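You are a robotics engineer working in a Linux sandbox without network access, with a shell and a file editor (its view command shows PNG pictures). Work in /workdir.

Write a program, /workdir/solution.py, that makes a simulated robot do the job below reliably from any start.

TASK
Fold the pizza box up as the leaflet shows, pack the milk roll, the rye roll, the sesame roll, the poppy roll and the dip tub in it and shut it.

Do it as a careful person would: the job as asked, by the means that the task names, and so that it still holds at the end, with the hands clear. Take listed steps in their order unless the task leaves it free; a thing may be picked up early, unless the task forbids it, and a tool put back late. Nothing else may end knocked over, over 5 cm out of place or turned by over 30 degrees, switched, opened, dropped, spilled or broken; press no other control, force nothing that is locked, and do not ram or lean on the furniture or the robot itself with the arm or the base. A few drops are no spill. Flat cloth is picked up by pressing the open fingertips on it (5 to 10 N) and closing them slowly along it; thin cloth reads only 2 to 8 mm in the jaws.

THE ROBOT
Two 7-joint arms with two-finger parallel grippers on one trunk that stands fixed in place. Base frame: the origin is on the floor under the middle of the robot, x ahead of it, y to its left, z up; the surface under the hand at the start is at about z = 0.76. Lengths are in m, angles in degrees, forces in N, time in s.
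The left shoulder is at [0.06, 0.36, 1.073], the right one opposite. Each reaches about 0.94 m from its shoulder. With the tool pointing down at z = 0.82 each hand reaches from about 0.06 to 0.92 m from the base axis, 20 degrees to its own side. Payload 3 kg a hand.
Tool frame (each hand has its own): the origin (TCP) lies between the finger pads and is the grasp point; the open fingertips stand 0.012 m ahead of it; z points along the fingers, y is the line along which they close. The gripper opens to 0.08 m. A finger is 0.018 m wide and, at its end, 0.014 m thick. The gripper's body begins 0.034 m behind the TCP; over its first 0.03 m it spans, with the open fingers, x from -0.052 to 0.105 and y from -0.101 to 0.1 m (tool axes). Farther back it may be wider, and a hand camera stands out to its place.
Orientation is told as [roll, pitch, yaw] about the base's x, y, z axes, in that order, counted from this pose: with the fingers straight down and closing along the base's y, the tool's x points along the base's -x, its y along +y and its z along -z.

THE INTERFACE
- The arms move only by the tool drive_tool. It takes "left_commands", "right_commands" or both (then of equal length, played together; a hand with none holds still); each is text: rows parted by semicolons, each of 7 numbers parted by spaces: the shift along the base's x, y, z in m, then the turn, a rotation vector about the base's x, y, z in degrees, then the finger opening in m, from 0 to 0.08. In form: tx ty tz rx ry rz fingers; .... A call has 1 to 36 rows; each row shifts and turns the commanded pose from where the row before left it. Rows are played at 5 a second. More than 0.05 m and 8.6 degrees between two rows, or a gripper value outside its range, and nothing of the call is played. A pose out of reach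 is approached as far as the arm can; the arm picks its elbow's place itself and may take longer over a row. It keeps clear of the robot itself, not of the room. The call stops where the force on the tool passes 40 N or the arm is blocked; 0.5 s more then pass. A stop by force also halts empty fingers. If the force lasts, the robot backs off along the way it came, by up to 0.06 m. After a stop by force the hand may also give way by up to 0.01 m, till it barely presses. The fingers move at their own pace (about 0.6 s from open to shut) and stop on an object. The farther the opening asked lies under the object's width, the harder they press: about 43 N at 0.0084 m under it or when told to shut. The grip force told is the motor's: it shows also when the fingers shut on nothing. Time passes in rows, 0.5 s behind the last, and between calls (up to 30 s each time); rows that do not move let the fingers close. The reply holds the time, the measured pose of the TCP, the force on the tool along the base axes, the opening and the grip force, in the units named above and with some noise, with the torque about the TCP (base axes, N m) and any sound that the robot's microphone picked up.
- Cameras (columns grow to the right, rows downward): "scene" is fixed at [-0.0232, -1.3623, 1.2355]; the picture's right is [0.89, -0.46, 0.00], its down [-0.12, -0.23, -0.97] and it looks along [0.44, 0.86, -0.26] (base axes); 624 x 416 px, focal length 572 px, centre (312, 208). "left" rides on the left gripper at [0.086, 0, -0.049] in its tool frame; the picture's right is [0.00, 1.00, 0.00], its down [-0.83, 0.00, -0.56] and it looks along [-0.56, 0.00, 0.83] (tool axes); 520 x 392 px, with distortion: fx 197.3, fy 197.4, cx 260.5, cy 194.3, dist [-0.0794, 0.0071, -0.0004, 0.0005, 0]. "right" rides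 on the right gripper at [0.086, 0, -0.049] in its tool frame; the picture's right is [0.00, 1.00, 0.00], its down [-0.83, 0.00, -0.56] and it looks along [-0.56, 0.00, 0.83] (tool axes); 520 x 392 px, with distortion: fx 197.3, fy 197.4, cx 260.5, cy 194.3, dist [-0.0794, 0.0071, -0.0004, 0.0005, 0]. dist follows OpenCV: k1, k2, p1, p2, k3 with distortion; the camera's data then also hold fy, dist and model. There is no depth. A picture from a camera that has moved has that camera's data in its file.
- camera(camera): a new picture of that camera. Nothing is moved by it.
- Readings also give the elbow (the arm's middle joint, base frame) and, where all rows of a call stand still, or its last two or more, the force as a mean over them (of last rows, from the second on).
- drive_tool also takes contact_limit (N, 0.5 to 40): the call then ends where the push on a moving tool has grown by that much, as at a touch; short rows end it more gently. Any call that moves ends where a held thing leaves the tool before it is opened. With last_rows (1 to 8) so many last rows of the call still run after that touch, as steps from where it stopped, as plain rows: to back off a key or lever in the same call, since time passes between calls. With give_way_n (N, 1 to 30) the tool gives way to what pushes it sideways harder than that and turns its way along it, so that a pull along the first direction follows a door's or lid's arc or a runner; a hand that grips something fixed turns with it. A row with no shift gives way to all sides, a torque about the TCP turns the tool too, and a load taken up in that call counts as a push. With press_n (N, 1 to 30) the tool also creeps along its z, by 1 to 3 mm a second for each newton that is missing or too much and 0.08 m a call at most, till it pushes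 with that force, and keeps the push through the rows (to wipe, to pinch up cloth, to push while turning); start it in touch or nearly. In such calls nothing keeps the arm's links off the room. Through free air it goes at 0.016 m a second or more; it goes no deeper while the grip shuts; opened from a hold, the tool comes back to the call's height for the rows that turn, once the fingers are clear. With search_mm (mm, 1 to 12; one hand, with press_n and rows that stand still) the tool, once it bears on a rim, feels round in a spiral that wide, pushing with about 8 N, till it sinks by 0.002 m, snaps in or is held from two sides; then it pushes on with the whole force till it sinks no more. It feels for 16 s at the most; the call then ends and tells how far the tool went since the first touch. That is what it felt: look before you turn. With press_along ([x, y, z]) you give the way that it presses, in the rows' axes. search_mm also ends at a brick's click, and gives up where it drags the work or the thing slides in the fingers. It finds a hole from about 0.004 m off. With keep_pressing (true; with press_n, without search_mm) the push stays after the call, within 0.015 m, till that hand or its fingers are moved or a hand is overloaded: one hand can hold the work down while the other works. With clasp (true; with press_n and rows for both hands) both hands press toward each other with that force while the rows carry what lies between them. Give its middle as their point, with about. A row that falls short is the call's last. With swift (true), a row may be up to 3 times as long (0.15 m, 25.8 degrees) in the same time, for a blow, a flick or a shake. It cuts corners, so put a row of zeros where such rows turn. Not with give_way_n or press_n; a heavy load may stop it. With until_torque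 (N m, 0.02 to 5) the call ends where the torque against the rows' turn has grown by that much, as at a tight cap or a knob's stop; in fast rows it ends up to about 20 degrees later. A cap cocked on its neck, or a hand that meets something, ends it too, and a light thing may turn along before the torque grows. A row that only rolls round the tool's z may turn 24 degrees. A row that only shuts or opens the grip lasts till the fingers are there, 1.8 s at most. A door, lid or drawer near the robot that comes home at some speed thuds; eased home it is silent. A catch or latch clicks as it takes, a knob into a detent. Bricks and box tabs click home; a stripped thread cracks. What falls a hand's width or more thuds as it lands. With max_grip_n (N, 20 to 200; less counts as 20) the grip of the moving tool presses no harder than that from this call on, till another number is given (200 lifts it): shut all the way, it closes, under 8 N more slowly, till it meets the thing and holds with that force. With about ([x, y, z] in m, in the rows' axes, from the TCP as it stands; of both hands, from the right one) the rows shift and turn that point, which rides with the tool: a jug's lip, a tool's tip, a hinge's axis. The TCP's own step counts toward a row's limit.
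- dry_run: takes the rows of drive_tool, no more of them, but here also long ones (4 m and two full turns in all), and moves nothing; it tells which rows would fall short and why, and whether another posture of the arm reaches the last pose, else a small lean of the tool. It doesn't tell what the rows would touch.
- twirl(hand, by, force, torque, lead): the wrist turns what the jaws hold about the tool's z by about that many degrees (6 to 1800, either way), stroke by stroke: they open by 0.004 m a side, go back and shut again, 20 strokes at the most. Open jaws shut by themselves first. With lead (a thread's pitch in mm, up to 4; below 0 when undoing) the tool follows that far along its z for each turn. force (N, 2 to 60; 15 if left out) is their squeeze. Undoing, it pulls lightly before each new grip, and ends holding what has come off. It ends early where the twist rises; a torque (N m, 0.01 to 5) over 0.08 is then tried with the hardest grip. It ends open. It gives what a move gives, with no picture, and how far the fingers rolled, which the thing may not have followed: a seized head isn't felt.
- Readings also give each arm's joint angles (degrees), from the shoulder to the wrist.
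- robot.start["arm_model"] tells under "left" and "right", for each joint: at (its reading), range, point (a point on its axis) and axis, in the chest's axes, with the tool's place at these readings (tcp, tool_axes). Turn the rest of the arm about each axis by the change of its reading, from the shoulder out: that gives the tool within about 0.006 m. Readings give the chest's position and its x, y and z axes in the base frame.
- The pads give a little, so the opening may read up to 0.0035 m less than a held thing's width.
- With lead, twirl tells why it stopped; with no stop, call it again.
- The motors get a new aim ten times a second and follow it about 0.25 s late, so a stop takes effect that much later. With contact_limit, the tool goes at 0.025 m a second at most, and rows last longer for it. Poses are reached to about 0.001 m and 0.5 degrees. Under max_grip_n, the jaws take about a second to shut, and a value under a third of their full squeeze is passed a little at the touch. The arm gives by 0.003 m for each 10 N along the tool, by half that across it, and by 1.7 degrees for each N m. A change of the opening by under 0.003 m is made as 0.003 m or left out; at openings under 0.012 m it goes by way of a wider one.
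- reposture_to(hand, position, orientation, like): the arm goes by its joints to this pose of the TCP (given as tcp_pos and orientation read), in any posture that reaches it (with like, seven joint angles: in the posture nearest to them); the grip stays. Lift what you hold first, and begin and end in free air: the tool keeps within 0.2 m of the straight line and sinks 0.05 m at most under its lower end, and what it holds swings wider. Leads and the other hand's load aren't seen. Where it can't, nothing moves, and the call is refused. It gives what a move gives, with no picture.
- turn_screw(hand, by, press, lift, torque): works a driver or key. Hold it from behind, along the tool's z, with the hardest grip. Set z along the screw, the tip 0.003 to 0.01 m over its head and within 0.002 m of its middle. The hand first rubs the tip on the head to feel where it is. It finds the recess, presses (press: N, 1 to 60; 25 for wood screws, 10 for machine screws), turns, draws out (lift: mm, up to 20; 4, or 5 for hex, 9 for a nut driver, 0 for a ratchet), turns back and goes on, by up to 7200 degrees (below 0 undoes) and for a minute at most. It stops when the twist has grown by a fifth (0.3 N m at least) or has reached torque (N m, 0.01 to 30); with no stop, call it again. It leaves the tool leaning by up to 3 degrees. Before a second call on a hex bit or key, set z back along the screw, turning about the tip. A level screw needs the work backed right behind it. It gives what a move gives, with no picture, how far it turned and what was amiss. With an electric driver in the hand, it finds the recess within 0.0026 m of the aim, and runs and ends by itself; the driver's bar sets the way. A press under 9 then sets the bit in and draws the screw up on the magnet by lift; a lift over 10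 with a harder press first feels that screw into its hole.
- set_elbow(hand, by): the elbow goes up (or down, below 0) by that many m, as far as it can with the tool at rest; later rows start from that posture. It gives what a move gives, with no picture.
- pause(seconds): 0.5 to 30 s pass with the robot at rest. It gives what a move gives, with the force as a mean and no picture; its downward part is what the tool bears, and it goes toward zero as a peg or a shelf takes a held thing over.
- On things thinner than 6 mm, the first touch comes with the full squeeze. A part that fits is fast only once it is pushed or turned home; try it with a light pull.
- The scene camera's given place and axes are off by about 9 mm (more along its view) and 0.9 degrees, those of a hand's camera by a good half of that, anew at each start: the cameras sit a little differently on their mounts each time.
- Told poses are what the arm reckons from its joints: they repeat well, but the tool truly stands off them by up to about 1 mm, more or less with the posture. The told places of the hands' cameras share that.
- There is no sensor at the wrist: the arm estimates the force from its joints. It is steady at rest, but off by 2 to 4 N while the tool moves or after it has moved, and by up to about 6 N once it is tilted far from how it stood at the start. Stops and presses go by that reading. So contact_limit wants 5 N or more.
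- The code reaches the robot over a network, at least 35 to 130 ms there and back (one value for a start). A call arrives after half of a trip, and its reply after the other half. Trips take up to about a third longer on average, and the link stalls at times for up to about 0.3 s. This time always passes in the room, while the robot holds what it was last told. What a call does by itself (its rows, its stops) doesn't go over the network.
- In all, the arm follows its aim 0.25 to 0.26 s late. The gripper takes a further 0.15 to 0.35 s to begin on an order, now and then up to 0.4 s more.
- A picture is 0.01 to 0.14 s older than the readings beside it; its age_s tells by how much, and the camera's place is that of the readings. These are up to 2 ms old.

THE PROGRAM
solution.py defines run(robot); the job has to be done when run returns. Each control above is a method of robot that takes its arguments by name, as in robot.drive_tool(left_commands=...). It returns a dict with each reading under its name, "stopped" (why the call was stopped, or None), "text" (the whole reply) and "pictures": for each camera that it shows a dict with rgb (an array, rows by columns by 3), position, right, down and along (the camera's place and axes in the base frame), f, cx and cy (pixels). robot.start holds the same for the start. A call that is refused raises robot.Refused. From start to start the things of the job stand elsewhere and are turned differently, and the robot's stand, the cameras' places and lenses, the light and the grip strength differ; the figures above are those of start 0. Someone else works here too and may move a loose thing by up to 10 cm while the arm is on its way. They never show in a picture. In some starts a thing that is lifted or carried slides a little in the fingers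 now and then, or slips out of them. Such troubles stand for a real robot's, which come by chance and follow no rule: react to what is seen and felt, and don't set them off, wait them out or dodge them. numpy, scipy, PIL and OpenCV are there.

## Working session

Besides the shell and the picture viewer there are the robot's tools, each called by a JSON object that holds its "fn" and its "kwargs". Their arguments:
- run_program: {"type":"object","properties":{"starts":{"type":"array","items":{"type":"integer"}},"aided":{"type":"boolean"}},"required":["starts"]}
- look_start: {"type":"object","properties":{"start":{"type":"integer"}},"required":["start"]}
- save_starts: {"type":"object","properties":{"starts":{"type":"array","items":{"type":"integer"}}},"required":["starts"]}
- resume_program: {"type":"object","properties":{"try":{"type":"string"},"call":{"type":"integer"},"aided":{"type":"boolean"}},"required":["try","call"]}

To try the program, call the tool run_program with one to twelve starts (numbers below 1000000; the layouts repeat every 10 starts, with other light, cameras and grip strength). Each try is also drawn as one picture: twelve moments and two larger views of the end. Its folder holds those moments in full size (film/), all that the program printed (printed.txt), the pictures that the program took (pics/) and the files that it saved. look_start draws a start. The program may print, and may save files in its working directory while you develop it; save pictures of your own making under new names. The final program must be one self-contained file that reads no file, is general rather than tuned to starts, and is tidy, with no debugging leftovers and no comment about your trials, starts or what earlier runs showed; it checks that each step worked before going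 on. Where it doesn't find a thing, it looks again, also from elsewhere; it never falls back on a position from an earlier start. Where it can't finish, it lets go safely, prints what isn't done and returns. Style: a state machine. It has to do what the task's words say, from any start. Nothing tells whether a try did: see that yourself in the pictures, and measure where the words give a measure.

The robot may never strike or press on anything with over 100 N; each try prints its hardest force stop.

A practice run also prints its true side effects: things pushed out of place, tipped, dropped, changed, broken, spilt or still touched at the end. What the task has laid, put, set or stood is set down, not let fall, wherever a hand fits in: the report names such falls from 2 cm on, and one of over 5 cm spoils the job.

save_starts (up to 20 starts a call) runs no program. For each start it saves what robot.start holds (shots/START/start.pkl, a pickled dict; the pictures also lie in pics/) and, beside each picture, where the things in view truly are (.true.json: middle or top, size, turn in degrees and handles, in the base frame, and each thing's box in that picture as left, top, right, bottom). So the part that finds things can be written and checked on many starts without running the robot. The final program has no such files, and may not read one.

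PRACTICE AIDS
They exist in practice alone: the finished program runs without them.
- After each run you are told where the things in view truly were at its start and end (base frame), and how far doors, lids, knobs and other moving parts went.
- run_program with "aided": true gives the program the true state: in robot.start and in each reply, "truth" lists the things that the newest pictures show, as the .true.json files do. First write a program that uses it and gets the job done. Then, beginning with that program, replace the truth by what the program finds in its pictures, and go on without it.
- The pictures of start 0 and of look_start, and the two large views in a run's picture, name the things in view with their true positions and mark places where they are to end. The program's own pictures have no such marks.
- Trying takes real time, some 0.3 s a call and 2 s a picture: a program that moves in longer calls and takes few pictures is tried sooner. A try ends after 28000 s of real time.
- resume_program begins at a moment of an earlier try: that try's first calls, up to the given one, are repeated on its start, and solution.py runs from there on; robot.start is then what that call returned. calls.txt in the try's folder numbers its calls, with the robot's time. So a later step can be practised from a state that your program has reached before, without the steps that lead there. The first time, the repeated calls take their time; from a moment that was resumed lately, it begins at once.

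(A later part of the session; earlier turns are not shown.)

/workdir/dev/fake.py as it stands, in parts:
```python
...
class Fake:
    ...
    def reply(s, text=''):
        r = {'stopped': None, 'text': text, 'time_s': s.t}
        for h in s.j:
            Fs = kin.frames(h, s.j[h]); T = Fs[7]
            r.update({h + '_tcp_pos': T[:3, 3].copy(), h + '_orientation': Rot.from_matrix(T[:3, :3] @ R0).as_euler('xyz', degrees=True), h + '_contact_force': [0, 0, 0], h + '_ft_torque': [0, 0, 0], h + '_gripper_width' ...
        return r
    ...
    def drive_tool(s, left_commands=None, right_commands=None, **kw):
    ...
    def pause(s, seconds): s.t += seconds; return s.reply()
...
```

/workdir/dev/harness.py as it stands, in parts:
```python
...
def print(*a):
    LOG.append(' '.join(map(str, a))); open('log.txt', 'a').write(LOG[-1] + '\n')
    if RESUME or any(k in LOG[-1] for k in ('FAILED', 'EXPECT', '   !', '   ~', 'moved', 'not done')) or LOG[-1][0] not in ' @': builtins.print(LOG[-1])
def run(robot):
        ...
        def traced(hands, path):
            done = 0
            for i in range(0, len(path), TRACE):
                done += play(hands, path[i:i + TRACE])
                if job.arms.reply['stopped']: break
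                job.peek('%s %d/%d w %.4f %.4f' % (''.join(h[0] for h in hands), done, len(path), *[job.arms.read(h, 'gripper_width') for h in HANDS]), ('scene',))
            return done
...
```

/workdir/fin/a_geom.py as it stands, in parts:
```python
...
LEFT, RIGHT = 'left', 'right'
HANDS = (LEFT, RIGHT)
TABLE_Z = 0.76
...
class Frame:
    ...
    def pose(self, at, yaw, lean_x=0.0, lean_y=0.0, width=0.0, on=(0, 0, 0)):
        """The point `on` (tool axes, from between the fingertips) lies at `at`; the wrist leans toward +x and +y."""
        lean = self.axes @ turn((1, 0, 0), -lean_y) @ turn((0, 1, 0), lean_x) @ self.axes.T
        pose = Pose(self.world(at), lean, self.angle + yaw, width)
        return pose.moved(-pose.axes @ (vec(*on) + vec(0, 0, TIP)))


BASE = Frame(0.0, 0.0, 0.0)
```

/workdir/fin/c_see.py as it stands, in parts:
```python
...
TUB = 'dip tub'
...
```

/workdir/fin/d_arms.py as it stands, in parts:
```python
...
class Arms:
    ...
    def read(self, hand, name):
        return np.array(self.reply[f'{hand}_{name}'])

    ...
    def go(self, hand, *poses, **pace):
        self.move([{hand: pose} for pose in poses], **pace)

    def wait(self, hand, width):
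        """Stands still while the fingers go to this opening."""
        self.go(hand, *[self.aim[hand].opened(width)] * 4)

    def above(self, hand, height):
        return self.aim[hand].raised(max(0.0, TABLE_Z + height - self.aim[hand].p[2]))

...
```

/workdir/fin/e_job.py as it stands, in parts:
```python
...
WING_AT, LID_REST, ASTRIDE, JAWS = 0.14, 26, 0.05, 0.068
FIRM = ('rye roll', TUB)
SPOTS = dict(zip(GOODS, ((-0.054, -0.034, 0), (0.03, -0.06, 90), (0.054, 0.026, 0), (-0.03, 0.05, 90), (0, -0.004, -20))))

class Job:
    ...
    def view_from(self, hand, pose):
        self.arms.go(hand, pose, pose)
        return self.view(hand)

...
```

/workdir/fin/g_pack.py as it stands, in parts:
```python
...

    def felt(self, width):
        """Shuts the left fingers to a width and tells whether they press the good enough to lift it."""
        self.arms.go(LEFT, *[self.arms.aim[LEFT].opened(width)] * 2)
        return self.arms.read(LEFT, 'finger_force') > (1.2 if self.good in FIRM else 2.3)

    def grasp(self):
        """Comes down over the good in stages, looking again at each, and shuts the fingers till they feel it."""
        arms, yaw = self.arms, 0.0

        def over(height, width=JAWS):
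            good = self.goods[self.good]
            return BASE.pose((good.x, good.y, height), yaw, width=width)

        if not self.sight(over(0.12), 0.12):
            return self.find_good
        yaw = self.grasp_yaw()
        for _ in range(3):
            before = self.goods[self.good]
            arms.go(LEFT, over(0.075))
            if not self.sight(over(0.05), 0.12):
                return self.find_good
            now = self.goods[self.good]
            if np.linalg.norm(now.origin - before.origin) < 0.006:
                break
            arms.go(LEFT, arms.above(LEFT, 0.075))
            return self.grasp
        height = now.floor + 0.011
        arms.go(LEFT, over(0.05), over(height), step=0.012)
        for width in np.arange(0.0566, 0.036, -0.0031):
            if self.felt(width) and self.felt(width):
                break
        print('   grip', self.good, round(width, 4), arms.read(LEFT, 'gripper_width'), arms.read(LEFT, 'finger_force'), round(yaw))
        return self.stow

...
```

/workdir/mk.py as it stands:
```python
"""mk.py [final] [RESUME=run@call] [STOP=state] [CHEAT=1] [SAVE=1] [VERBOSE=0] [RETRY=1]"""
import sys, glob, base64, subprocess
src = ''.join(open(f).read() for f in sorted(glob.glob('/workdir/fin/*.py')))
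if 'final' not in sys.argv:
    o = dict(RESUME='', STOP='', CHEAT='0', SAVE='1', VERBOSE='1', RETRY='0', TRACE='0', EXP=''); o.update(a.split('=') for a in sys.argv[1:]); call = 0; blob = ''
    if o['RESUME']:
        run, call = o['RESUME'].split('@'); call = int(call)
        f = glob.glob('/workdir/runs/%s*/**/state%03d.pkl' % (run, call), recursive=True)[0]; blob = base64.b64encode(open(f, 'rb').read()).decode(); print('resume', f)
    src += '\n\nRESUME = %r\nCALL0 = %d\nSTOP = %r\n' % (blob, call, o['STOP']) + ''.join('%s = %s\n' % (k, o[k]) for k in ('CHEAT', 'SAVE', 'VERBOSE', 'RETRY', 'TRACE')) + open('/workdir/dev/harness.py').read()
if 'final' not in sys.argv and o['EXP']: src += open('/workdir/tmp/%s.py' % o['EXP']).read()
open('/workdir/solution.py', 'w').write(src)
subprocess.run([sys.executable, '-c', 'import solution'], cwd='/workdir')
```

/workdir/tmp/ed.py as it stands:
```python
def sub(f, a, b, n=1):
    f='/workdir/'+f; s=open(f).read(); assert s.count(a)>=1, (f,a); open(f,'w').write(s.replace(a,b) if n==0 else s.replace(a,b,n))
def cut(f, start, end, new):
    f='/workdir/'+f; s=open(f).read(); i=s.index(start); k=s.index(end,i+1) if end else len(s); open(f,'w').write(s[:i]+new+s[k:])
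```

{"fn": "resume_program", "kwargs": {"try": "047_start3", "call": 258, "aided": true}}

```text
start 3: the program crashed; ended at 534 s after 5 calls; force stops 0; side effects: knot roll is still touched; picture: runs/052_start3/film.png
truly, at the start (base frame, m): pizza box middle [0.608, -0.288, 0.761], turned -171.0 degrees; milk roll middle [0.47, 0.145, 0.782], turned -77.0 degrees; pizza box inside top [0.608, -0.29, 0.763], turned -171.0 degrees; rye roll middle [0.488, 0.063, 0.781], turned -52.0 degrees; sesame roll middle [0.554, 0.164, 0.781], turned -27.0 degrees; poppy roll middle [0.572, 0.082, 0.781], turned -2.0 degrees; dip tub middle [0.671, 0.062, 0.773], turned -99.0 degrees; pizza box back wall middle [0.628, -0.41, 0.761], turned to -0.0 degrees (shut 90.0, open 0.0); pizza box left side middle [0.725, -0.269, 0.761], turned to 0.0 degrees (shut 90.0, open 0.0); pizza box right side middle [0.491, -0.307, 0.761], turned to 0.0 degrees (shut 90.0, open 0.0); pizza box left back ear middle [0.744, -0.39, 0.761], turned to 0.0 degrees (shut 90.0, open 0.0); pizza box front wall middle [0.588, -0.166, 0.761], turned to -0.0 degrees (shut 90.0, open 0.0); pizza box right back ear middle [0.511, -0.428, 0.761], turned to 0.0 degrees (shut 90.0, open 0.0); pizza box wall top middle [0.583, -0.137, 0.761], turned to -0.0 degrees (shut 90.0, open 0.0); pizza box left front ear middle [0.705, -0.148, 0.761], turned to -0.0 degrees (shut 90.0, open 0.0); pizza box right front ear middle [0.472, -0.186, 0.761], turned to -0.0 degrees (shut 90.0, open 0.0)
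truly, at the end (base frame, m): pizza box middle [0.517, -0.125, 0.761], turned -180.0 degrees; milk roll middle [0.47, 0.145, 0.782], turned -77.0 degrees; pizza box inside top [0.517, -0.126, 0.763], turned -180.0 degrees; rye roll middle [0.488, 0.063, 0.781], turned -52.0 degrees; sesame roll middle [0.554, 0.164, 0.781], turned -27.0 degrees; poppy roll middle [0.572, 0.082, 0.781], turned -2.0 degrees; dip tub middle [0.671, 0.062, 0.773], turned -99.0 degrees; bread board middle [0.521, 0.114, 0.764], turned -77.0 degrees; pizza box lid flap middle [0.517, -0.448, 0.873], turned to 42.4 degrees (shut 90.0, open 0.0); pizza box lid middle [0.517, -0.354, 0.818], turned to -1.6 degrees (shut 90.0, open 0.0); pizza box right lid wing middle [0.431, -0.35, 0.839], turned to 93.1 degrees (shut 90.0, open 0.0); pizza box left lid wing middle [0.606, -0.35, 0.839], turned to 85.5 degrees (shut 90.0, open 0.0); pizza box front wall middle [0.517, -0.028, 0.788], turned to 89.5 degrees (shut 90.0, open 0.0); pizza box wall top middle [0.517, -0.031, 0.815], turned to 88.1 degrees (shut 90.0, open 0.0); pizza box inner wall middle [0.517, -0.035, 0.789], turned to 91.2 degrees (shut 90.0, open 0.0); pizza box back wall middle [0.517, -0.246, 0.772], turned to 24.0 degrees (shut 90.0, open 0.0)
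truly, parts that move: pizza box back wall turns from 90 (shut) to 0 (open) degrees: -0 at the start, -0 to 24 on the way, 24 at the end; pizza box left side turns from 90 (shut) to 0 (open) degrees: 0 at the start, 0 to 90.1 on the way, 90.1 at the end; pizza box right side turns from 90 (shut) to 0 (open) degrees: 0 at the start, 0 to 89.6 on the way, 89.6 at the end; pizza box left back ear turns from 90 (shut) to 0 (open) degrees: 0 at the start, 0 to 0 on the way, 0 at the end; pizza box front wall turns from 90 (shut) to 0 (open) degrees: -0 at the start, -0 to 89.5 on the way, 89.5 at the end; pizza box right back ear turns from 90 (shut) to 0 (open) degrees: 0 at the start, 0 to 0 on the way, 0 at the end; pizza box wall top turns from 90 (shut) to 0 (open) degrees: -0 at the start, -0 to 88.1 on the way, 88.1 at the end; pizza box left front ear turns from 90 (shut) to 0 (open) degrees: -0 at the start, -0 to -0 on the way, -0 at the end
Traceback (most recent call last):
  File "solution.py", line 1367, in run
    if 'exp' in globals(): job.state = 'exp'; return exp(job)
                                                     ~~~^^^^^
  File "solution.py", line 1395, in exp
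    for w in seq: print(name[:4], w, series(w))
                                     ~~~~~~^^^
  File "solution.py", line 1387, in series
    out.append('%.2f:%.1f/%.0f%s' % (r['time_s'] - t0, r['left_gripper_width'] * 1000, r['left_finger_force'], '!' if r['stopped'] else ''))
                                     ~^^^^^^^^^^
KeyError: 'time_s'
```

```bash
cd /workdir; cat > tmp/x3.py <<'E'
def exp(job):
    arms = job.arms
    job.view_from(LEFT, BASE.pose((0.6, 0.11, 0.2), 0, width=0.068)); T = dict(job.robot.T)
    def series(w, n=3):
        t0 = arms.reply['time_s']; r = job.robot.drive_tool(left_commands='0 0 0.0001 0 0 0 %.4f; 0 0 -0.0001 0 0 0 %.4f' % (w, w)); out = []
        for k in range(n):
            if k: r = job.robot.pause(seconds=0.5)
            out.append('%.1f/%.1f%s' % (r['left_gripper_width'] * 1000, r['left_finger_force'], '!' if r['stopped'] else ''))
        arms.reply = r; return ' '.join(out)
    for name, turn_, asks in (('milk roll', 0, [[0.044]] * 10), ('sesame roll', 90, [[0.044]] * 10), ('poppy roll', 0, [[0.046]] * 6 + [[0.042]] * 6)):
        t = T[name]; yaw = (t['yaw'] + turn_ + 135) % 180 - 135
        q = lambda w, z=t['foot_top_z'][0] - TABLE_Z + 0.011: BASE.pose((*t['centre'][:2], z), yaw, width=w)
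        arms.over(LEFT, q(0.066), 0.07); out = []
        for seq in asks:
            for w in seq: out.append(series(w))
            arms.wait(LEFT, 0.066)
        print(name[:4], ' | '.join(out))
    arms.go(LEFT, arms.above(LEFT, 0.1))
E
python mk.py CHEAT=1 RESUME=047@258 EXP=x3
```

```text
resume /workdir/runs/047_start3/state258.pkl
```

{"fn": "resume_program", "kwargs": {"try": "047_start3", "call": 258}}

```text
start 3: the program crashed; ended at 530 s after 2 calls; force stops 0; side effects: none; picture: runs/053_start3/film.png
truly, at the start (base frame, m): pizza box middle [0.608, -0.288, 0.761], turned -171.0 degrees; milk roll middle [0.47, 0.145, 0.782], turned -77.0 degrees; pizza box inside top [0.608, -0.29, 0.763], turned -171.0 degrees; rye roll middle [0.488, 0.063, 0.781], turned -52.0 degrees; sesame roll middle [0.554, 0.164, 0.781], turned -27.0 degrees; poppy roll middle [0.572, 0.082, 0.781], turned -2.0 degrees; dip tub middle [0.671, 0.062, 0.773], turned -99.0 degrees; pizza box back wall middle [0.628, -0.41, 0.761], turned to -0.0 degrees (shut 90.0, open 0.0); pizza box left side middle [0.725, -0.269, 0.761], turned to 0.0 degrees (shut 90.0, open 0.0); pizza box right side middle [0.491, -0.307, 0.761], turned to 0.0 degrees (shut 90.0, open 0.0); pizza box left back ear middle [0.744, -0.39, 0.761], turned to 0.0 degrees (shut 90.0, open 0.0); pizza box front wall middle [0.588, -0.166, 0.761], turned to -0.0 degrees (shut 90.0, open 0.0); pizza box right back ear middle [0.511, -0.428, 0.761], turned to 0.0 degrees (shut 90.0, open 0.0); pizza box wall top middle [0.583, -0.137, 0.761], turned to -0.0 degrees (shut 90.0, open 0.0); pizza box left front ear middle [0.705, -0.148, 0.761], turned to -0.0 degrees (shut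 90.0, open 0.0); pizza box right front ear middle [0.472, -0.186, 0.761], turned to -0.0 degrees (shut 90.0, open 0.0)
truly, at the end (base frame, m): pizza box middle [0.517, -0.125, 0.761], turned -180.0 degrees; milk roll middle [0.47, 0.145, 0.782], turned -77.0 degrees; pizza box inside top [0.517, -0.126, 0.763], turned -180.0 degrees; rye roll middle [0.488, 0.063, 0.781], turned -52.0 degrees; sesame roll middle [0.554, 0.164, 0.781], turned -27.0 degrees; poppy roll middle [0.572, 0.082, 0.781], turned -2.0 degrees; dip tub middle [0.671, 0.062, 0.773], turned -99.0 degrees; pizza box lid flap middle [0.517, -0.448, 0.873], turned to 42.4 degrees (shut 90.0, open 0.0); pizza box lid middle [0.517, -0.354, 0.818], turned to -1.6 degrees (shut 90.0, open 0.0); pizza box right lid wing middle [0.431, -0.35, 0.839], turned to 93.1 degrees (shut 90.0, open 0.0); pizza box left lid wing middle [0.606, -0.35, 0.839], turned to 85.5 degrees (shut 90.0, open 0.0); bread board middle [0.521, 0.114, 0.764], turned -77.0 degrees; pizza box wall top middle [0.517, -0.031, 0.815], turned to 88.1 degrees (shut 90.0, open 0.0); pizza box back wall middle [0.517, -0.246, 0.772], turned to 24.0 degrees (shut 90.0, open 0.0); pizza box front wall middle [0.517, -0.028, 0.788], turned to 89.5 degrees (shut 90.0, open 0.0); pizza box inner wall middle [0.517, -0.035, 0.789], turned to 91.2 degrees (shut 90.0, open 0.0)
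truly, parts that move: pizza box back wall turns from 90 (shut) to 0 (open) degrees: -0 at the start, -0 to 24 on the way, 24 at the end; pizza box left side turns from 90 (shut) to 0 (open) degrees: 0 at the start, 0 to 90.1 on the way, 90.1 at the end; pizza box right side turns from 90 (shut) to 0 (open) degrees: 0 at the start, 0 to 89.6 on the way, 89.6 at the end; pizza box left back ear turns from 90 (shut) to 0 (open) degrees: 0 at the start, 0 to 0 on the way, 0 at the end; pizza box front wall turns from 90 (shut) to 0 (open) degrees: -0 at the start, -0 to 89.5 on the way, 89.5 at the end; pizza box right back ear turns from 90 (shut) to 0 (open) degrees: 0 at the start, 0 to 0 on the way, 0 at the end; pizza box wall top turns from 90 (shut) to 0 (open) degrees: -0 at the start, -0 to 88.1 on the way, 88.1 at the end; pizza box left front ear turns from 90 (shut) to 0 (open) degrees: -0 at the start, -0 to -0 on the way, -0 at the end
Traceback (most recent call last):
  File "solution.py", line 1367, in run
    if 'exp' in globals(): job.state = 'exp'; return exp(job)
                                                     ~~~^^^^^
  File "solution.py", line 1391, in exp
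    t = T[name]; yaw = (t['yaw'] + turn_ + 135) % 180 - 135
        ~^^^^^^
KeyError: 'milk roll'
```

{"fn": "resume_program", "kwargs": {"try": "047_start3", "call": 258, "aided": true}}

```text
start 3: the program ran to its end; ended at 714 s after 134 calls; force stops 0; side effects: knot roll broken; picture: runs/054_start3/film.png
truly, at the start (base frame, m): pizza box middle [0.608, -0.288, 0.761], turned -171.0 degrees; milk roll middle [0.47, 0.145, 0.782], turned -77.0 degrees; pizza box inside top [0.608, -0.29, 0.763], turned -171.0 degrees; rye roll middle [0.488, 0.063, 0.781], turned -52.0 degrees; sesame roll middle [0.554, 0.164, 0.781], turned -27.0 degrees; poppy roll middle [0.572, 0.082, 0.781], turned -2.0 degrees; dip tub middle [0.671, 0.062, 0.773], turned -99.0 degrees; pizza box back wall middle [0.628, -0.41, 0.761], turned to -0.0 degrees (shut 90.0, open 0.0); pizza box left side middle [0.725, -0.269, 0.761], turned to 0.0 degrees (shut 90.0, open 0.0); pizza box right side middle [0.491, -0.307, 0.761], turned to 0.0 degrees (shut 90.0, open 0.0); pizza box left back ear middle [0.744, -0.39, 0.761], turned to 0.0 degrees (shut 90.0, open 0.0); pizza box front wall middle [0.588, -0.166, 0.761], turned to -0.0 degrees (shut 90.0, open 0.0); pizza box right back ear middle [0.511, -0.428, 0.761], turned to 0.0 degrees (shut 90.0, open 0.0); pizza box wall top middle [0.583, -0.137, 0.761], turned to -0.0 degrees (shut 90.0, open 0.0); pizza box left front ear middle [0.705, -0.148, 0.761], turned to -0.0 degrees (shut 90.0, open 0.0); pizza box right front ear middle [0.472, -0.186, 0.761], turned to -0.0 degrees (shut 90.0, open 0.0)
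truly, at the end (base frame, m): pizza box middle [0.517, -0.125, 0.761], turned -180.0 degrees; milk roll middle [0.47, 0.145, 0.782], turned -77.0 degrees; pizza box inside top [0.517, -0.126, 0.763], turned -180.0 degrees; rye roll middle [0.488, 0.063, 0.781], turned -52.0 degrees; sesame roll middle [0.554, 0.164, 0.781], turned -27.0 degrees; poppy roll middle [0.572, 0.082, 0.781], turned -2.0 degrees; dip tub middle [0.671, 0.062, 0.773], turned -99.0 degrees; bread board middle [0.521, 0.114, 0.764], turned -77.0 degrees; pizza box lid flap middle [0.517, -0.448, 0.873], turned to 42.4 degrees (shut 90.0, open 0.0); pizza box wall top middle [0.517, -0.031, 0.815], turned to 88.1 degrees (shut 90.0, open 0.0); pizza box front wall middle [0.517, -0.028, 0.788], turned to 89.5 degrees (shut 90.0, open 0.0); pizza box inner wall middle [0.517, -0.035, 0.789], turned to 91.2 degrees (shut 90.0, open 0.0); pizza box lid middle [0.517, -0.354, 0.818], turned to -1.6 degrees (shut 90.0, open 0.0); pizza box right lid wing middle [0.431, -0.35, 0.839], turned to 93.1 degrees (shut 90.0, open 0.0); pizza box left lid wing middle [0.606, -0.35, 0.839], turned to 85.5 degrees (shut 90.0, open 0.0); pizza box left side middle [0.608, -0.125, 0.788], turned to 90.1 degrees (shut 90.0, open 0.0)
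truly, parts that move: pizza box back wall turns from 90 (shut) to 0 (open) degrees: -0 at the start, -0 to 24 on the way, 24 at the end; pizza box left side turns from 90 (shut) to 0 (open) degrees: 0 at the start, 0 to 90.1 on the way, 90.1 at the end; pizza box right side turns from 90 (shut) to 0 (open) degrees: 0 at the start, 0 to 89.6 on the way, 89.6 at the end; pizza box left back ear turns from 90 (shut) to 0 (open) degrees: 0 at the start, 0 to 0 on the way, 0 at the end; pizza box front wall turns from 90 (shut) to 0 (open) degrees: -0 at the start, -0 to 89.5 on the way, 89.5 at the end; pizza box right back ear turns from 90 (shut) to 0 (open) degrees: 0 at the start, 0 to 0 on the way, 0 at the end; pizza box wall top turns from 90 (shut) to 0 (open) degrees: -0 at the start, -0 to 88.1 on the way, 88.1 at the end; pizza box left front ear turns from 90 (shut) to 0 (open) degrees: -0 at the start, -0 to -0 on the way, -0 at the end
milk 44.7/2.0 44.7/1.6 44.7/2.4 | 44.5/1.4 44.5/2.0 44.5/2.3 | 44.5/1.9 44.5/2.2 44.5/1.9 | 44.5/2.4 44.5/1.8 44.5/2.2 | 38.5/10.1! 43.2/4.0 44.5/2.1 | 44.0/1.8 44.0/1.3 44.0/2.0 | 44.0/2.0! 44.0/1.7 44.0/1.7 | 44.5/1.4 44.5/1.5 44.5/1.9 | 44.2/1.6 44.2/1.5 44.2/1.3 | 44.5/1.1! 44.5/1.0 44.5/1.8
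sesa 45.2/4.1 45.5/3.6 45.2/3.8 | 45.0/4.2 45.0/3.8 45.0/3.9 | 45.5/3.8 45.5/3.6 45.5/3.2 | 45.2/4.5 45.2/3.4 45.2/3.5 | 45.0/3.9 45.0/4.1 45.0/4.3 | 45.7/3.4 45.7/3.0 45.7/3.9 | 45.5/3.6 45.5/3.9 45.5/4.2 | 44.0/5.5 44.2/1.6 44.5/2.2 | 44.5/1.8 44.5/2.3 44.5/2.1 | 44.5/1.8 44.5/2.2 44.5/2.2
popp 46.0/1.0 46.0/1.5 46.0/1.2 | 46.5/0.9 46.5/0.6 46.5/1.1 | 46.0/0.9 46.0/1.9 46.0/1.1 | 42.0/12.6! 46.5/0.8 46.5/1.2 | 45.5/1.9! 45.5/1.7 45.5/1.3 | 46.2/1.0 46.2/0.9 46.0/1.3 | 43.5/3.2 43.5/2.6 43.5/2.8 | 42.8/3.0 42.8/3.0 42.8/3.5 | 43.0/3.2 43.0/2.7 43.0/3.1 | 43.2/2.6 43.2/2.6 43.2/2.5 | 39.0/14.6! 43.0/1.4 42.5/2.1 | 42.5/1.9 42.3/1.5 42.3/1.6
```

```bash
cd /workdir
python - <<'E'
exec(open('/workdir/tmp/ed.py').read())
f='fin/g_pack.py'
cut(f,"    def felt(self, width):","    def grasp(self):",'''    def feels_good(self):
        """Whether the left fingers press on something. Single readings are too noisy to tell."""
        return np.median([self.robot.pause(seconds=0.5)['left_finger_force'] for _ in range(3)]) > 0.7

''')
cut(f,"        for width in np.arange(0.0566","        print('   grip'",'''        for width in (0.0496, 0.0465, 0.0434):
            arms.wait(LEFT, width)
            if self.feels_good():
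                break
''')
sub('fin/e_job.py',"FIRM = ('rye roll', TUB)\n","")
sub('dev/harness.py',"''.join(h[0] for h in hands), done, len(path), *[job.arms.read(h, 'gripper_width') for h in HANDS]), ('scene',))","''.join(h[0] for h in hands), done, len(path), *[job.arms.read(h, 'gripper_width') for h in HANDS]), ('scene', LEFT))")
E
python mk.py CHEAT=2 RESUME=051_start0@221 STOP=turn_back TRACE=4
```

```text
resume /workdir/runs/051_start0/state221.pkl
```

{"fn": "resume_program", "kwargs": {"try": "051_start0", "call": 221, "aided": true}}

```text
start 0: the program ran to its end; ended at 481 s after 59 calls; force stops 0; side effects: none; picture: runs/055_start0/film.png
truly, at the start (base frame, m): pizza box middle [0.604, -0.255, 0.761], turned -178.0 degrees; milk roll middle [0.475, 0.112, 0.782], turned -80.0 degrees; pizza box inside top [0.604, -0.256, 0.763], turned -178.0 degrees; rye roll middle [0.489, 0.03, 0.781], turned -55.0 degrees; sesame roll middle [0.56, 0.127, 0.781], turned -30.0 degrees; poppy roll middle [0.574, 0.044, 0.781], turned -5.0 degrees; dip tub middle [0.669, 0.04, 0.773], turned -88.0 degrees; pizza box back wall middle [0.608, -0.378, 0.761], turned to -0.0 degrees (shut 90.0, open 0.0); pizza box right side middle [0.486, -0.258, 0.761], turned to 0.0 degrees (shut 90.0, open 0.0); pizza box right back ear middle [0.49, -0.381, 0.761], turned to 0.0 degrees (shut 90.0, open 0.0); pizza box left side middle [0.722, -0.251, 0.761], turned to 0.0 degrees (shut 90.0, open 0.0); pizza box left back ear middle [0.726, -0.373, 0.761], turned to 0.0 degrees (shut 90.0, open 0.0); pizza box front wall middle [0.6, -0.131, 0.761], turned to -0.0 degrees (shut 90.0, open 0.0); pizza box lid middle [0.612, -0.496, 0.761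], turned to 0.0 degrees (shut 90.0, open 0.0); pizza box right front ear middle [0.482, -0.136, 0.761], turned to -0.0 degrees (shut 90.0, open 0.0); pizza box right lid wing middle [0.504, -0.503, 0.761], turned to 0.0 degrees (shut 90.0, open 0.0)
truly, at the end (base frame, m): pizza box middle [0.596, -0.153, 0.761], turned 90.0 degrees; milk roll middle [0.475, 0.112, 0.782], turned -80.0 degrees; rye roll middle [0.49, 0.03, 0.781], turned -55.0 degrees; sesame roll middle [0.56, 0.127, 0.781], turned -30.0 degrees; poppy roll middle [0.574, 0.044, 0.781], turned -5.0 degrees; dip tub middle [0.669, 0.04, 0.773], turned -88.0 degrees; pizza box right lid wing middle [0.375, -0.055, 0.846], turned to 55.0 degrees (shut 90.0, open 0.0); pizza box left lid wing middle [0.376, -0.253, 0.846], turned to 54.6 degrees (shut 90.0, open 0.0); pizza box lid flap middle [0.286, -0.154, 0.894], turned to 49.6 degrees (shut 90.0, open 0.0); pizza box lid middle [0.371, -0.154, 0.829], turned to 0.3 degrees (shut 90.0, open 0.0); pizza box right back ear middle [0.5, -0.091, 0.788], turned to 86.0 degrees (shut 90.0, open 0.0); pizza box left back ear middle [0.501, -0.215, 0.788], turned to 86.4 degrees (shut 90.0, open 0.0); bread board middle [0.525, 0.078, 0.764], turned -80.0 degrees; pizza box back wall middle [0.475, -0.153, 0.774], turned to 27.7 degrees (shut 90.0, open 0.0); pizza box right side middle [0.595, -0.061, 0.788], turned to 89.5 degrees (shut 90.0, open 0.0); pizza box left side middle [0.596, -0.244, 0.788], turned to 90.1 degrees (shut 90.0, open 0.0)
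truly, parts that move: pizza box back wall turns from 90 (shut) to 0 (open) degrees: -0 at the start, -0.1 to 31.1 on the way, 27.7 at the end; pizza box right side turns from 90 (shut) to 0 (open) degrees: 0 at the start, 0 to 155.5 on the way, 89.5 at the end; pizza box right back ear turns from 90 (shut) to 0 (open) degrees: 0 at the start, -60.4 to 163.3 on the way, 86 at the end; pizza box left side turns from 90 (shut) to 0 (open) degrees: 0 at the start, -0.1 to 156.4 on the way, 90.1 at the end; pizza box left back ear turns from 90 (shut) to 0 (open) degrees: 0 at the start, -55.1 to 162.4 on the way, 86.4 at the end; pizza box front wall turns from 90 (shut) to 0 (open) degrees: -0 at the start, -0.3 to 90.5 on the way, 89.5 at the end; pizza box lid turns from 90 (shut) to 0 (open) degrees: 0 at the start, -1.9 to 15.4 on the way, 0.3 at the end; pizza box right front ear turns from 90 (shut) to 0 (open) degrees: -0 at the start, -52.9 to 162.3 on the way, 89.6 at the end
@221 square_wings
   peek 224 lr 3/3 w 0.0353 0.0353 [ 1. -0.] -0.3 bw 24 lid -1 flap 50 wn 52 wf 54 [-1.  0.  1.] [ 2.  0. -1.]
   peek 229 lr 4/32 w 0.0353 0.0353 [ 1. -0.] -0.3 bw 24 lid -1 flap 50 wn 52 wf 54 [1. 0. 2.] [ 2.  1. -0.]
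   peek 232 lr 8/32 w 0.0353 0.0353 [ 1. -0.] -0.3 bw 24 lid -1 flap 50 wn 52 wf 54 [1. 1. 2.] [ 0. -0. -0.]
   peek 235 lr 12/32 w 0.0353 0.0353 [ 1. -0.] -0.3 bw 24 lid -1 flap 50 wn 52 wf 54 [-0.  0.  3.] [ 1.  2. -1.]
   peek 238 lr 16/32 w 0.0353 0.0353 [ 1. -0.] -0.3 bw 24 lid -1 flap 50 wn 52 wf 54 [0. 1. 3.] [2. 0. 0.]
   peek 241 lr 20/32 w 0.0353 0.0353 [ 1. -0.] -0.3 bw 24 lid -1 flap 50 wn 52 wf 54 [1. 1. 2.] [1. 2. 2.]
   peek 244 lr 24/32 w 0.0353 0.0353 [ 1. -0.] -0.3 bw 24 lid -1 flap 50 wn 52 wf 54 [-1. -0.  1.] [2. 2. 1.]
   peek 247 lr 28/32 w 0.0353 0.0353 [ 1. -0.] -0.3 bw 24 lid -1 flap 50 wn 52 wf 54 [-0.  0.  0.] [ 1.  0. -0.]
   peek 250 lr 32/32 w 0.0353 0.0353 [ 1. -0.] -0.3 bw 24 lid -1 flap 50 wn 52 wf 54 [0. 1. 4.] [ 3.  3. -1.]
   peek 253 lr 4/11 w 0.0290 0.0290 [1. 1.] 0.1 bw 25 lid 1 flap 50 wn 59 wf 60 [-0. 10.  5.] [ 2. -9. -1.]
   peek 256 lr 8/11 w 0.0297 0.0287 [-0. -0.] -0.1 bw 21 lid 15 flap 50 wn 65 wf 61 [-0. 37.  8.] [  5. -39.  -1.]
   peek 259 lr 11/11 w 0.0297 0.0287 [-0. -0.] -0.1 bw 21 lid 15 flap 50 wn 65 wf 61 [-0. 36.  7.] [  5. -38.  -1.]
   peek 262 lr 4/27 w 0.0399 0.0388 [-5.  0.] 0.1 bw 26 lid 0 flap 50 wn 87 wf 77 [1. 2. 3.] [ 2. -1. -0.]
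   peek 265 lr 8/27 w 0.0696 0.0696 [-4. -5.] 0.1 bw 31 lid 0 flap 50 wn 86 wf 78 [0. 2. 3.] [ 1. -2. -2.]
   peek 268 lr 12/27 w 0.0696 0.0696 [-2. -4.] 0.2 bw 28 lid 0 flap 50 wn 55 wf 55 [ 0. -0.  1.] [ 4.  0. -2.]
   peek 271 lr 16/27 w 0.0357 0.0357 [-2. -4.] 0.2 bw 28 lid 0 flap 50 wn 55 wf 55 [ 1. -2.  3.] [ 2.  0. -1.]
   peek 274 lr 20/27 w 0.0357 0.0357 [-2. -4.] 0.2 bw 28 lid 0 flap 50 wn 55 wf 55 [ 1.  1. -0.] [ 2. -1.  1.]
   peek 277 lr 24/27 w 0.0357 0.0357 [-2. -4.] 0.2 bw 28 lid 0 flap 50 wn 55 wf 55 [-0.  2.  0.] [ 1.  0. -2.]
   peek 280 lr 27/27 w 0.0357 0.0357 [-2. -4.] 0.2 bw 28 lid 0 flap 50 wn 55 wf 55 [ 0.  0. -1.] [-0.  0.  1.]
squeezed [array(0.0297), array(0.0287)]
@280 turn_back
```

```bash
cd /workdir && ls && wc -l fin/* && cat fin/a_geom.py fin/b_box.py
```

```text
cat.py
dev
fin
mk.py
mk.sh
pics
runs
shots
show.sh
solution.py
start0
tmp
  118 fin/a_geom.py
  111 fin/b_box.py
  256 fin/c_see.py
  128 fin/d_arms.py
  322 fin/e_job.py
  164 fin/f_lid.py
   98 fin/g_pack.py
   69 fin/h_shut.py
 1266 total
"""Folds the pizza box, packs four rolls and the dip tub in it and shuts it."""
import re
from collections import Counter

import cv2
import numpy as np
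from scipy.optimize import least_squares
from scipy.spatial.transform import Rotation

LEFT, RIGHT = 'left', 'right'
HANDS = (LEFT, RIGHT)
TABLE_Z = 0.76
SHOULDER = (0.06, 0.36)
TIP = 0.012
TOOL_DOWN = np.diag([-1.0, 1.0, -1.0])


class Failed(Exception):
    """A step cannot be finished."""


# ---------------------------------------------------------------- geometry

def vec(*a):
    return np.array(a, float)


def sin(degrees):
    return np.sin(np.radians(degrees))


def cos(degrees):
    return np.cos(np.radians(degrees))


def unit(a):
    return a / np.maximum(np.linalg.norm(a, axis=-1, keepdims=True), 1e-12)


def turn(axis, degrees):
    return Rotation.from_rotvec(np.radians(degrees) * unit(vec(*axis))).as_matrix()


def wrap(degrees, near=0.0):
    return (degrees - near + 180) % 360 - 180 + near


class Pose:
    """A hand: its TCP, its lean from upright, its yaw (not wrapped) and its opening."""

    def __init__(self, p, lean, yaw, width):
        self.p, self.lean, self.yaw, self.width = vec(*p), lean, yaw, width
        self.axes = lean @ turn((0, 0, 1), yaw) @ TOOL_DOWN

    @staticmethod
    def from_axes(p, axes, near, width):
        back = -axes[:, 2]
        hinge = np.cross((0, 0, 1), back)
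        lean = turn(hinge, np.degrees(np.arctan2(np.linalg.norm(hinge), back[2])))
        flat = lean.T @ axes @ TOOL_DOWN
        return Pose(p, lean, wrap(np.degrees(np.arctan2(flat[1, 0], flat[0, 0])), near), width)

    def moved(self, shift):
        return Pose(self.p + shift, self.lean, self.yaw, self.width)

    def raised(self, dz):
        return self.moved(vec(0, 0, dz))

    def opened(self, width):
        return Pose(self.p, self.lean, self.yaw, width)

    def carried(self, start, goal):
        """This pose, if it rides along with a frame from `start` to `goal`."""
        swing = goal.axes @ start.axes.T
        return Pose(goal.world(start.local(self.p)), swing @ self.lean @ swing.T, self.yaw + goal.angle - start.angle, self.width)

    def rows_to(self, other, step, swing):
        lean = np.degrees(Rotation.from_matrix(other.lean @ self.lean.T).magnitude())
        rows = max(np.linalg.norm(other.p - self.p) / step, (abs(other.yaw - self.yaw) + lean) / swing)
        return max(1, int(np.ceil(rows - 1e-6)))

    def toward(self, other, share):
        swing = Rotation.from_matrix(other.lean @ self.lean.T).as_rotvec()
        return Pose(self.p + share * (other.p - self.p), Rotation.from_rotvec(share * swing).as_matrix() @ self.lean,
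                    self.yaw + share * (other.yaw - self.yaw), other.width)


class Frame:
    """A frame on the table. In the box's frame +y is the front and +x the side far from the robot at first."""

    def __init__(self, x, y, angle):
        self.x, self.y, self.angle = x, y, angle
        self.origin, self.axes = vec(x, y, TABLE_Z), turn((0, 0, 1), angle)

    def world(self, points):
        return self.origin + np.asarray(points, float) @ self.axes.T

    def local(self, points):
        return (np.asarray(points, float) - self.origin) @ self.axes

    def way(self, *direction):
        return self.axes @ vec(*direction)

    def toward(self, other, share):
        return Frame(*((1 - share) * vec(self.x, self.y, self.angle) + share * vec(other.x, other.y, other.angle)))

    def turned(self, angle, about):
        pivot = self.world(about)
        return Frame(*(pivot + turn((0, 0, 1), angle) @ (self.origin - pivot))[:2], self.angle + angle)

    def pose(self, at, yaw, lean_x=0.0, lean_y=0.0, width=0.0, on=(0, 0, 0)):
        """The point `on` (tool axes, from between the fingertips) lies at `at`; the wrist leans toward +x and +y."""
        lean = self.axes @ turn((1, 0, 0), -lean_y) @ turn((0, 1, 0), lean_x) @ self.axes.T
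        pose = Pose(self.world(at), lean, self.angle + yaw, width)
        return pose.moved(-pose.axes @ (vec(*on) + vec(0, 0, TIP)))


BASE = Frame(0.0, 0.0, 0.0)


# ---------------------------------------------------------------- the box

CARD = 0.003
HALF_X, HALF_Y, WALL = 0.0915, 0.0965, 0.053
NEAR, FAR = -1, 1
FRONT, BACK = 1, -1


def both_ways(*half):
    return list(half) + [(u, -v) for u, v in half[::-1]]


def cut_blank():
    """Panel: parent, hinge point and direction away from the hinge (in the parent), outline (away from, along the hinge)."""
    cut = {'base': (None, None, None, both_ways((-HALF_Y, HALF_X), (HALF_Y, HALF_X))),
           'front wall': ('base', (HALF_Y, 0), (1, 0), both_ways((0, 0.089), (WALL, 0.089))),
           'wall top': ('front wall', (WALL, 0), (1, 0), both_ways((0, 0.089), (0.007, 0.089))),
           'inner wall': ('wall top', (0.007, 0), (1, 0), both_ways((0, 0.089), (0.051, 0.0868))),
           'back wall': ('base', (-HALF_Y, 0), (-1, 0), both_ways((0, 0.089), (WALL, 0.089))),
           'lid': ('back wall', (WALL, 0), (1, 0), both_ways((0, 0.088), (0.184, 0.088))),
           'flap': ('lid', (0.184, 0), (1, 0), both_ways((0, 0.0843), (0.046, 0.072)))}
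    ear = ((0, 0.002), (0.0585, 0.002), (0.0585, 0.0415), (0.042, 0.0515), (0, 0.0515))
    wing = ((0, 0.0052), (0.015, 0.0115), (0.03, 0.0275), (0.039, 0.0432), (0.045, 0.058), (0.045, 0.158), (0, 0.178))
    for side in (NEAR, FAR):
        cut['side', side] = ('base', (0, side * HALF_X), (0, side), both_ways((0, 0.093), (WALL, 0.093)))
        cut['wing', side] = ('lid', (0, -side * 0.088), (0, -side), [(u, side * v) for u, v in wing])
        for end in (FRONT, BACK):
            way = -side * end
            cut['ear', side, end] = (('side', side), (0, way * 0.093), (0, way), [(u, -way * v) for u, v in ear])
    return cut


CUT = cut_blank()


class Panel:
    """A panel in the box's frame: u leads away from its hinge, v along it, n is its inner face's normal."""

    def __init__(self, origin, u, v, n, outline):
        self.origin, self.u, self.v, self.n, self.outline = origin, u, v, n, np.array(outline, float)

    def at(self, u, v=0.0, n=0.0):
        return self.origin + np.multiply.outer(u, self.u) + np.multiply.outer(v, self.v) + n * self.n

    def covers(self, points):
        u, v = (points - self.origin) @ self.u, (points - self.origin) @ self.v
        corners = self.outline
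        edges = np.roll(corners, -1, 0) - corners
        sides = edges[:, 0] * (v[:, None] - corners[:, 1]) - edges[:, 1] * (u[:, None] - corners[:, 0])
        return (sides >= 0).all(1) | (sides <= 0).all(1)

    def crosses(self, eye, points):
        """Whether the rays from the eye through the points meet the panel."""
        rays = points - eye
        reach = (self.origin - eye) @ self.n / (rays @ self.n + 1e-12)
        return (reach > 0) & self.covers(eye + reach[:, None] * rays)


def fold(angles):
    """All panels, with the creases at these angles."""
    panels = {'base': Panel(vec(0, 0, CARD / 2), vec(0, 1, 0), vec(1, 0, 0), vec(0, 0, 1), CUT['base'][3])}
    for name, (parent, hinge, away, outline) in CUT.items():
        if parent:
            p, c, s = panels[parent], cos(angles.get(name, 0.0)), sin(angles.get(name, 0.0))
            u, v = away[0] * p.u + away[1] * p.v, away[0] * p.v - away[1] * p.u
            panels[name] = Panel(p.at(*hinge), c * u + s * p.n, v, c * p.n - s * u, outline)
    return panels


def edge_samples(outline, spacing=0.007):
    """Rows of u, v and the outward direction, all round an outline."""
    corners, rows = np.array(outline, float), []
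    for a, b in zip(corners, np.roll(corners, -1, 0)):
        count = max(1, round(np.linalg.norm(b - a) / spacing))
        out = unit(vec(b[1] - a[1], a[0] - b[0]))
        out *= np.sign(out @ (a - corners.mean(0)))
        rows += [(*(a + (b - a) * (i + 0.5) / count), *out) for i in range(count)]
    return np.array(rows)


EDGES = {name: edge_samples(cut[3]) for name, cut in CUT.items()}
EDGE_OWNERS = np.concatenate([[i] * len(rows) for i, rows in enumerate(EDGES.values())])


def edge_points(panels):
    return np.vstack([panels[name].at(rows[:, 0], rows[:, 1]) for name, rows in EDGES.items()])


def finger_points(width=0.0, fingers=(-1, 1)):
    """Points on the fingers' surface, in tool axes from between the fingertips."""
    ring = ((-1, 0), (0, 0), (1, 0), (-1, 0.5), (1, 0.5), (-1, 1), (-0.5, 1), (0, 1), (0.5, 1), (1, 1))
    return np.array([(a * np.interp(d, (0, 0.046), (0.009, 0.0105)),
                      finger * (width / 2 + b * np.interp(d, (0, 0.036), (0.014, 0.0264))), -d)
                     for d in np.linspace(0, 0.046, 47) for finger in fingers for a, b in ring])


def against(frame, panel, at, yaw, lean_x=0.0, lean_y=0.0, gap=0.0, width=0.0, fingers=(-1, 1), way=None):
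    """Fingertips at `at`, moved along `way` (else outward) till the fingers just touch the panel's outer face."""
    way = -panel.n if way is None else vec(*way)
    points = at + finger_points(width, fingers) @ BASE.pose(at, yaw, lean_x, lean_y).axes.T
    depth = ((points - panel.origin) @ panel.n + CARD / 2) / -(way @ panel.n)
    over = panel.covers(points + depth[:, None] * way)
    return frame.pose(at + ((depth[over] if over.any() else depth).max() + gap) * way, yaw, lean_x, lean_y, width)


def pinch(frame, at, back, camera, width=0.0, out=0.0):
    """The TCP lies at `at`, or `out` from there; the wrist and the camera lie in these two directions."""
    axes = frame.axes @ np.column_stack([camera, np.cross(camera, back), -back])
    return Pose.from_axes(frame.world(at + out * back), axes, 0, width)
```

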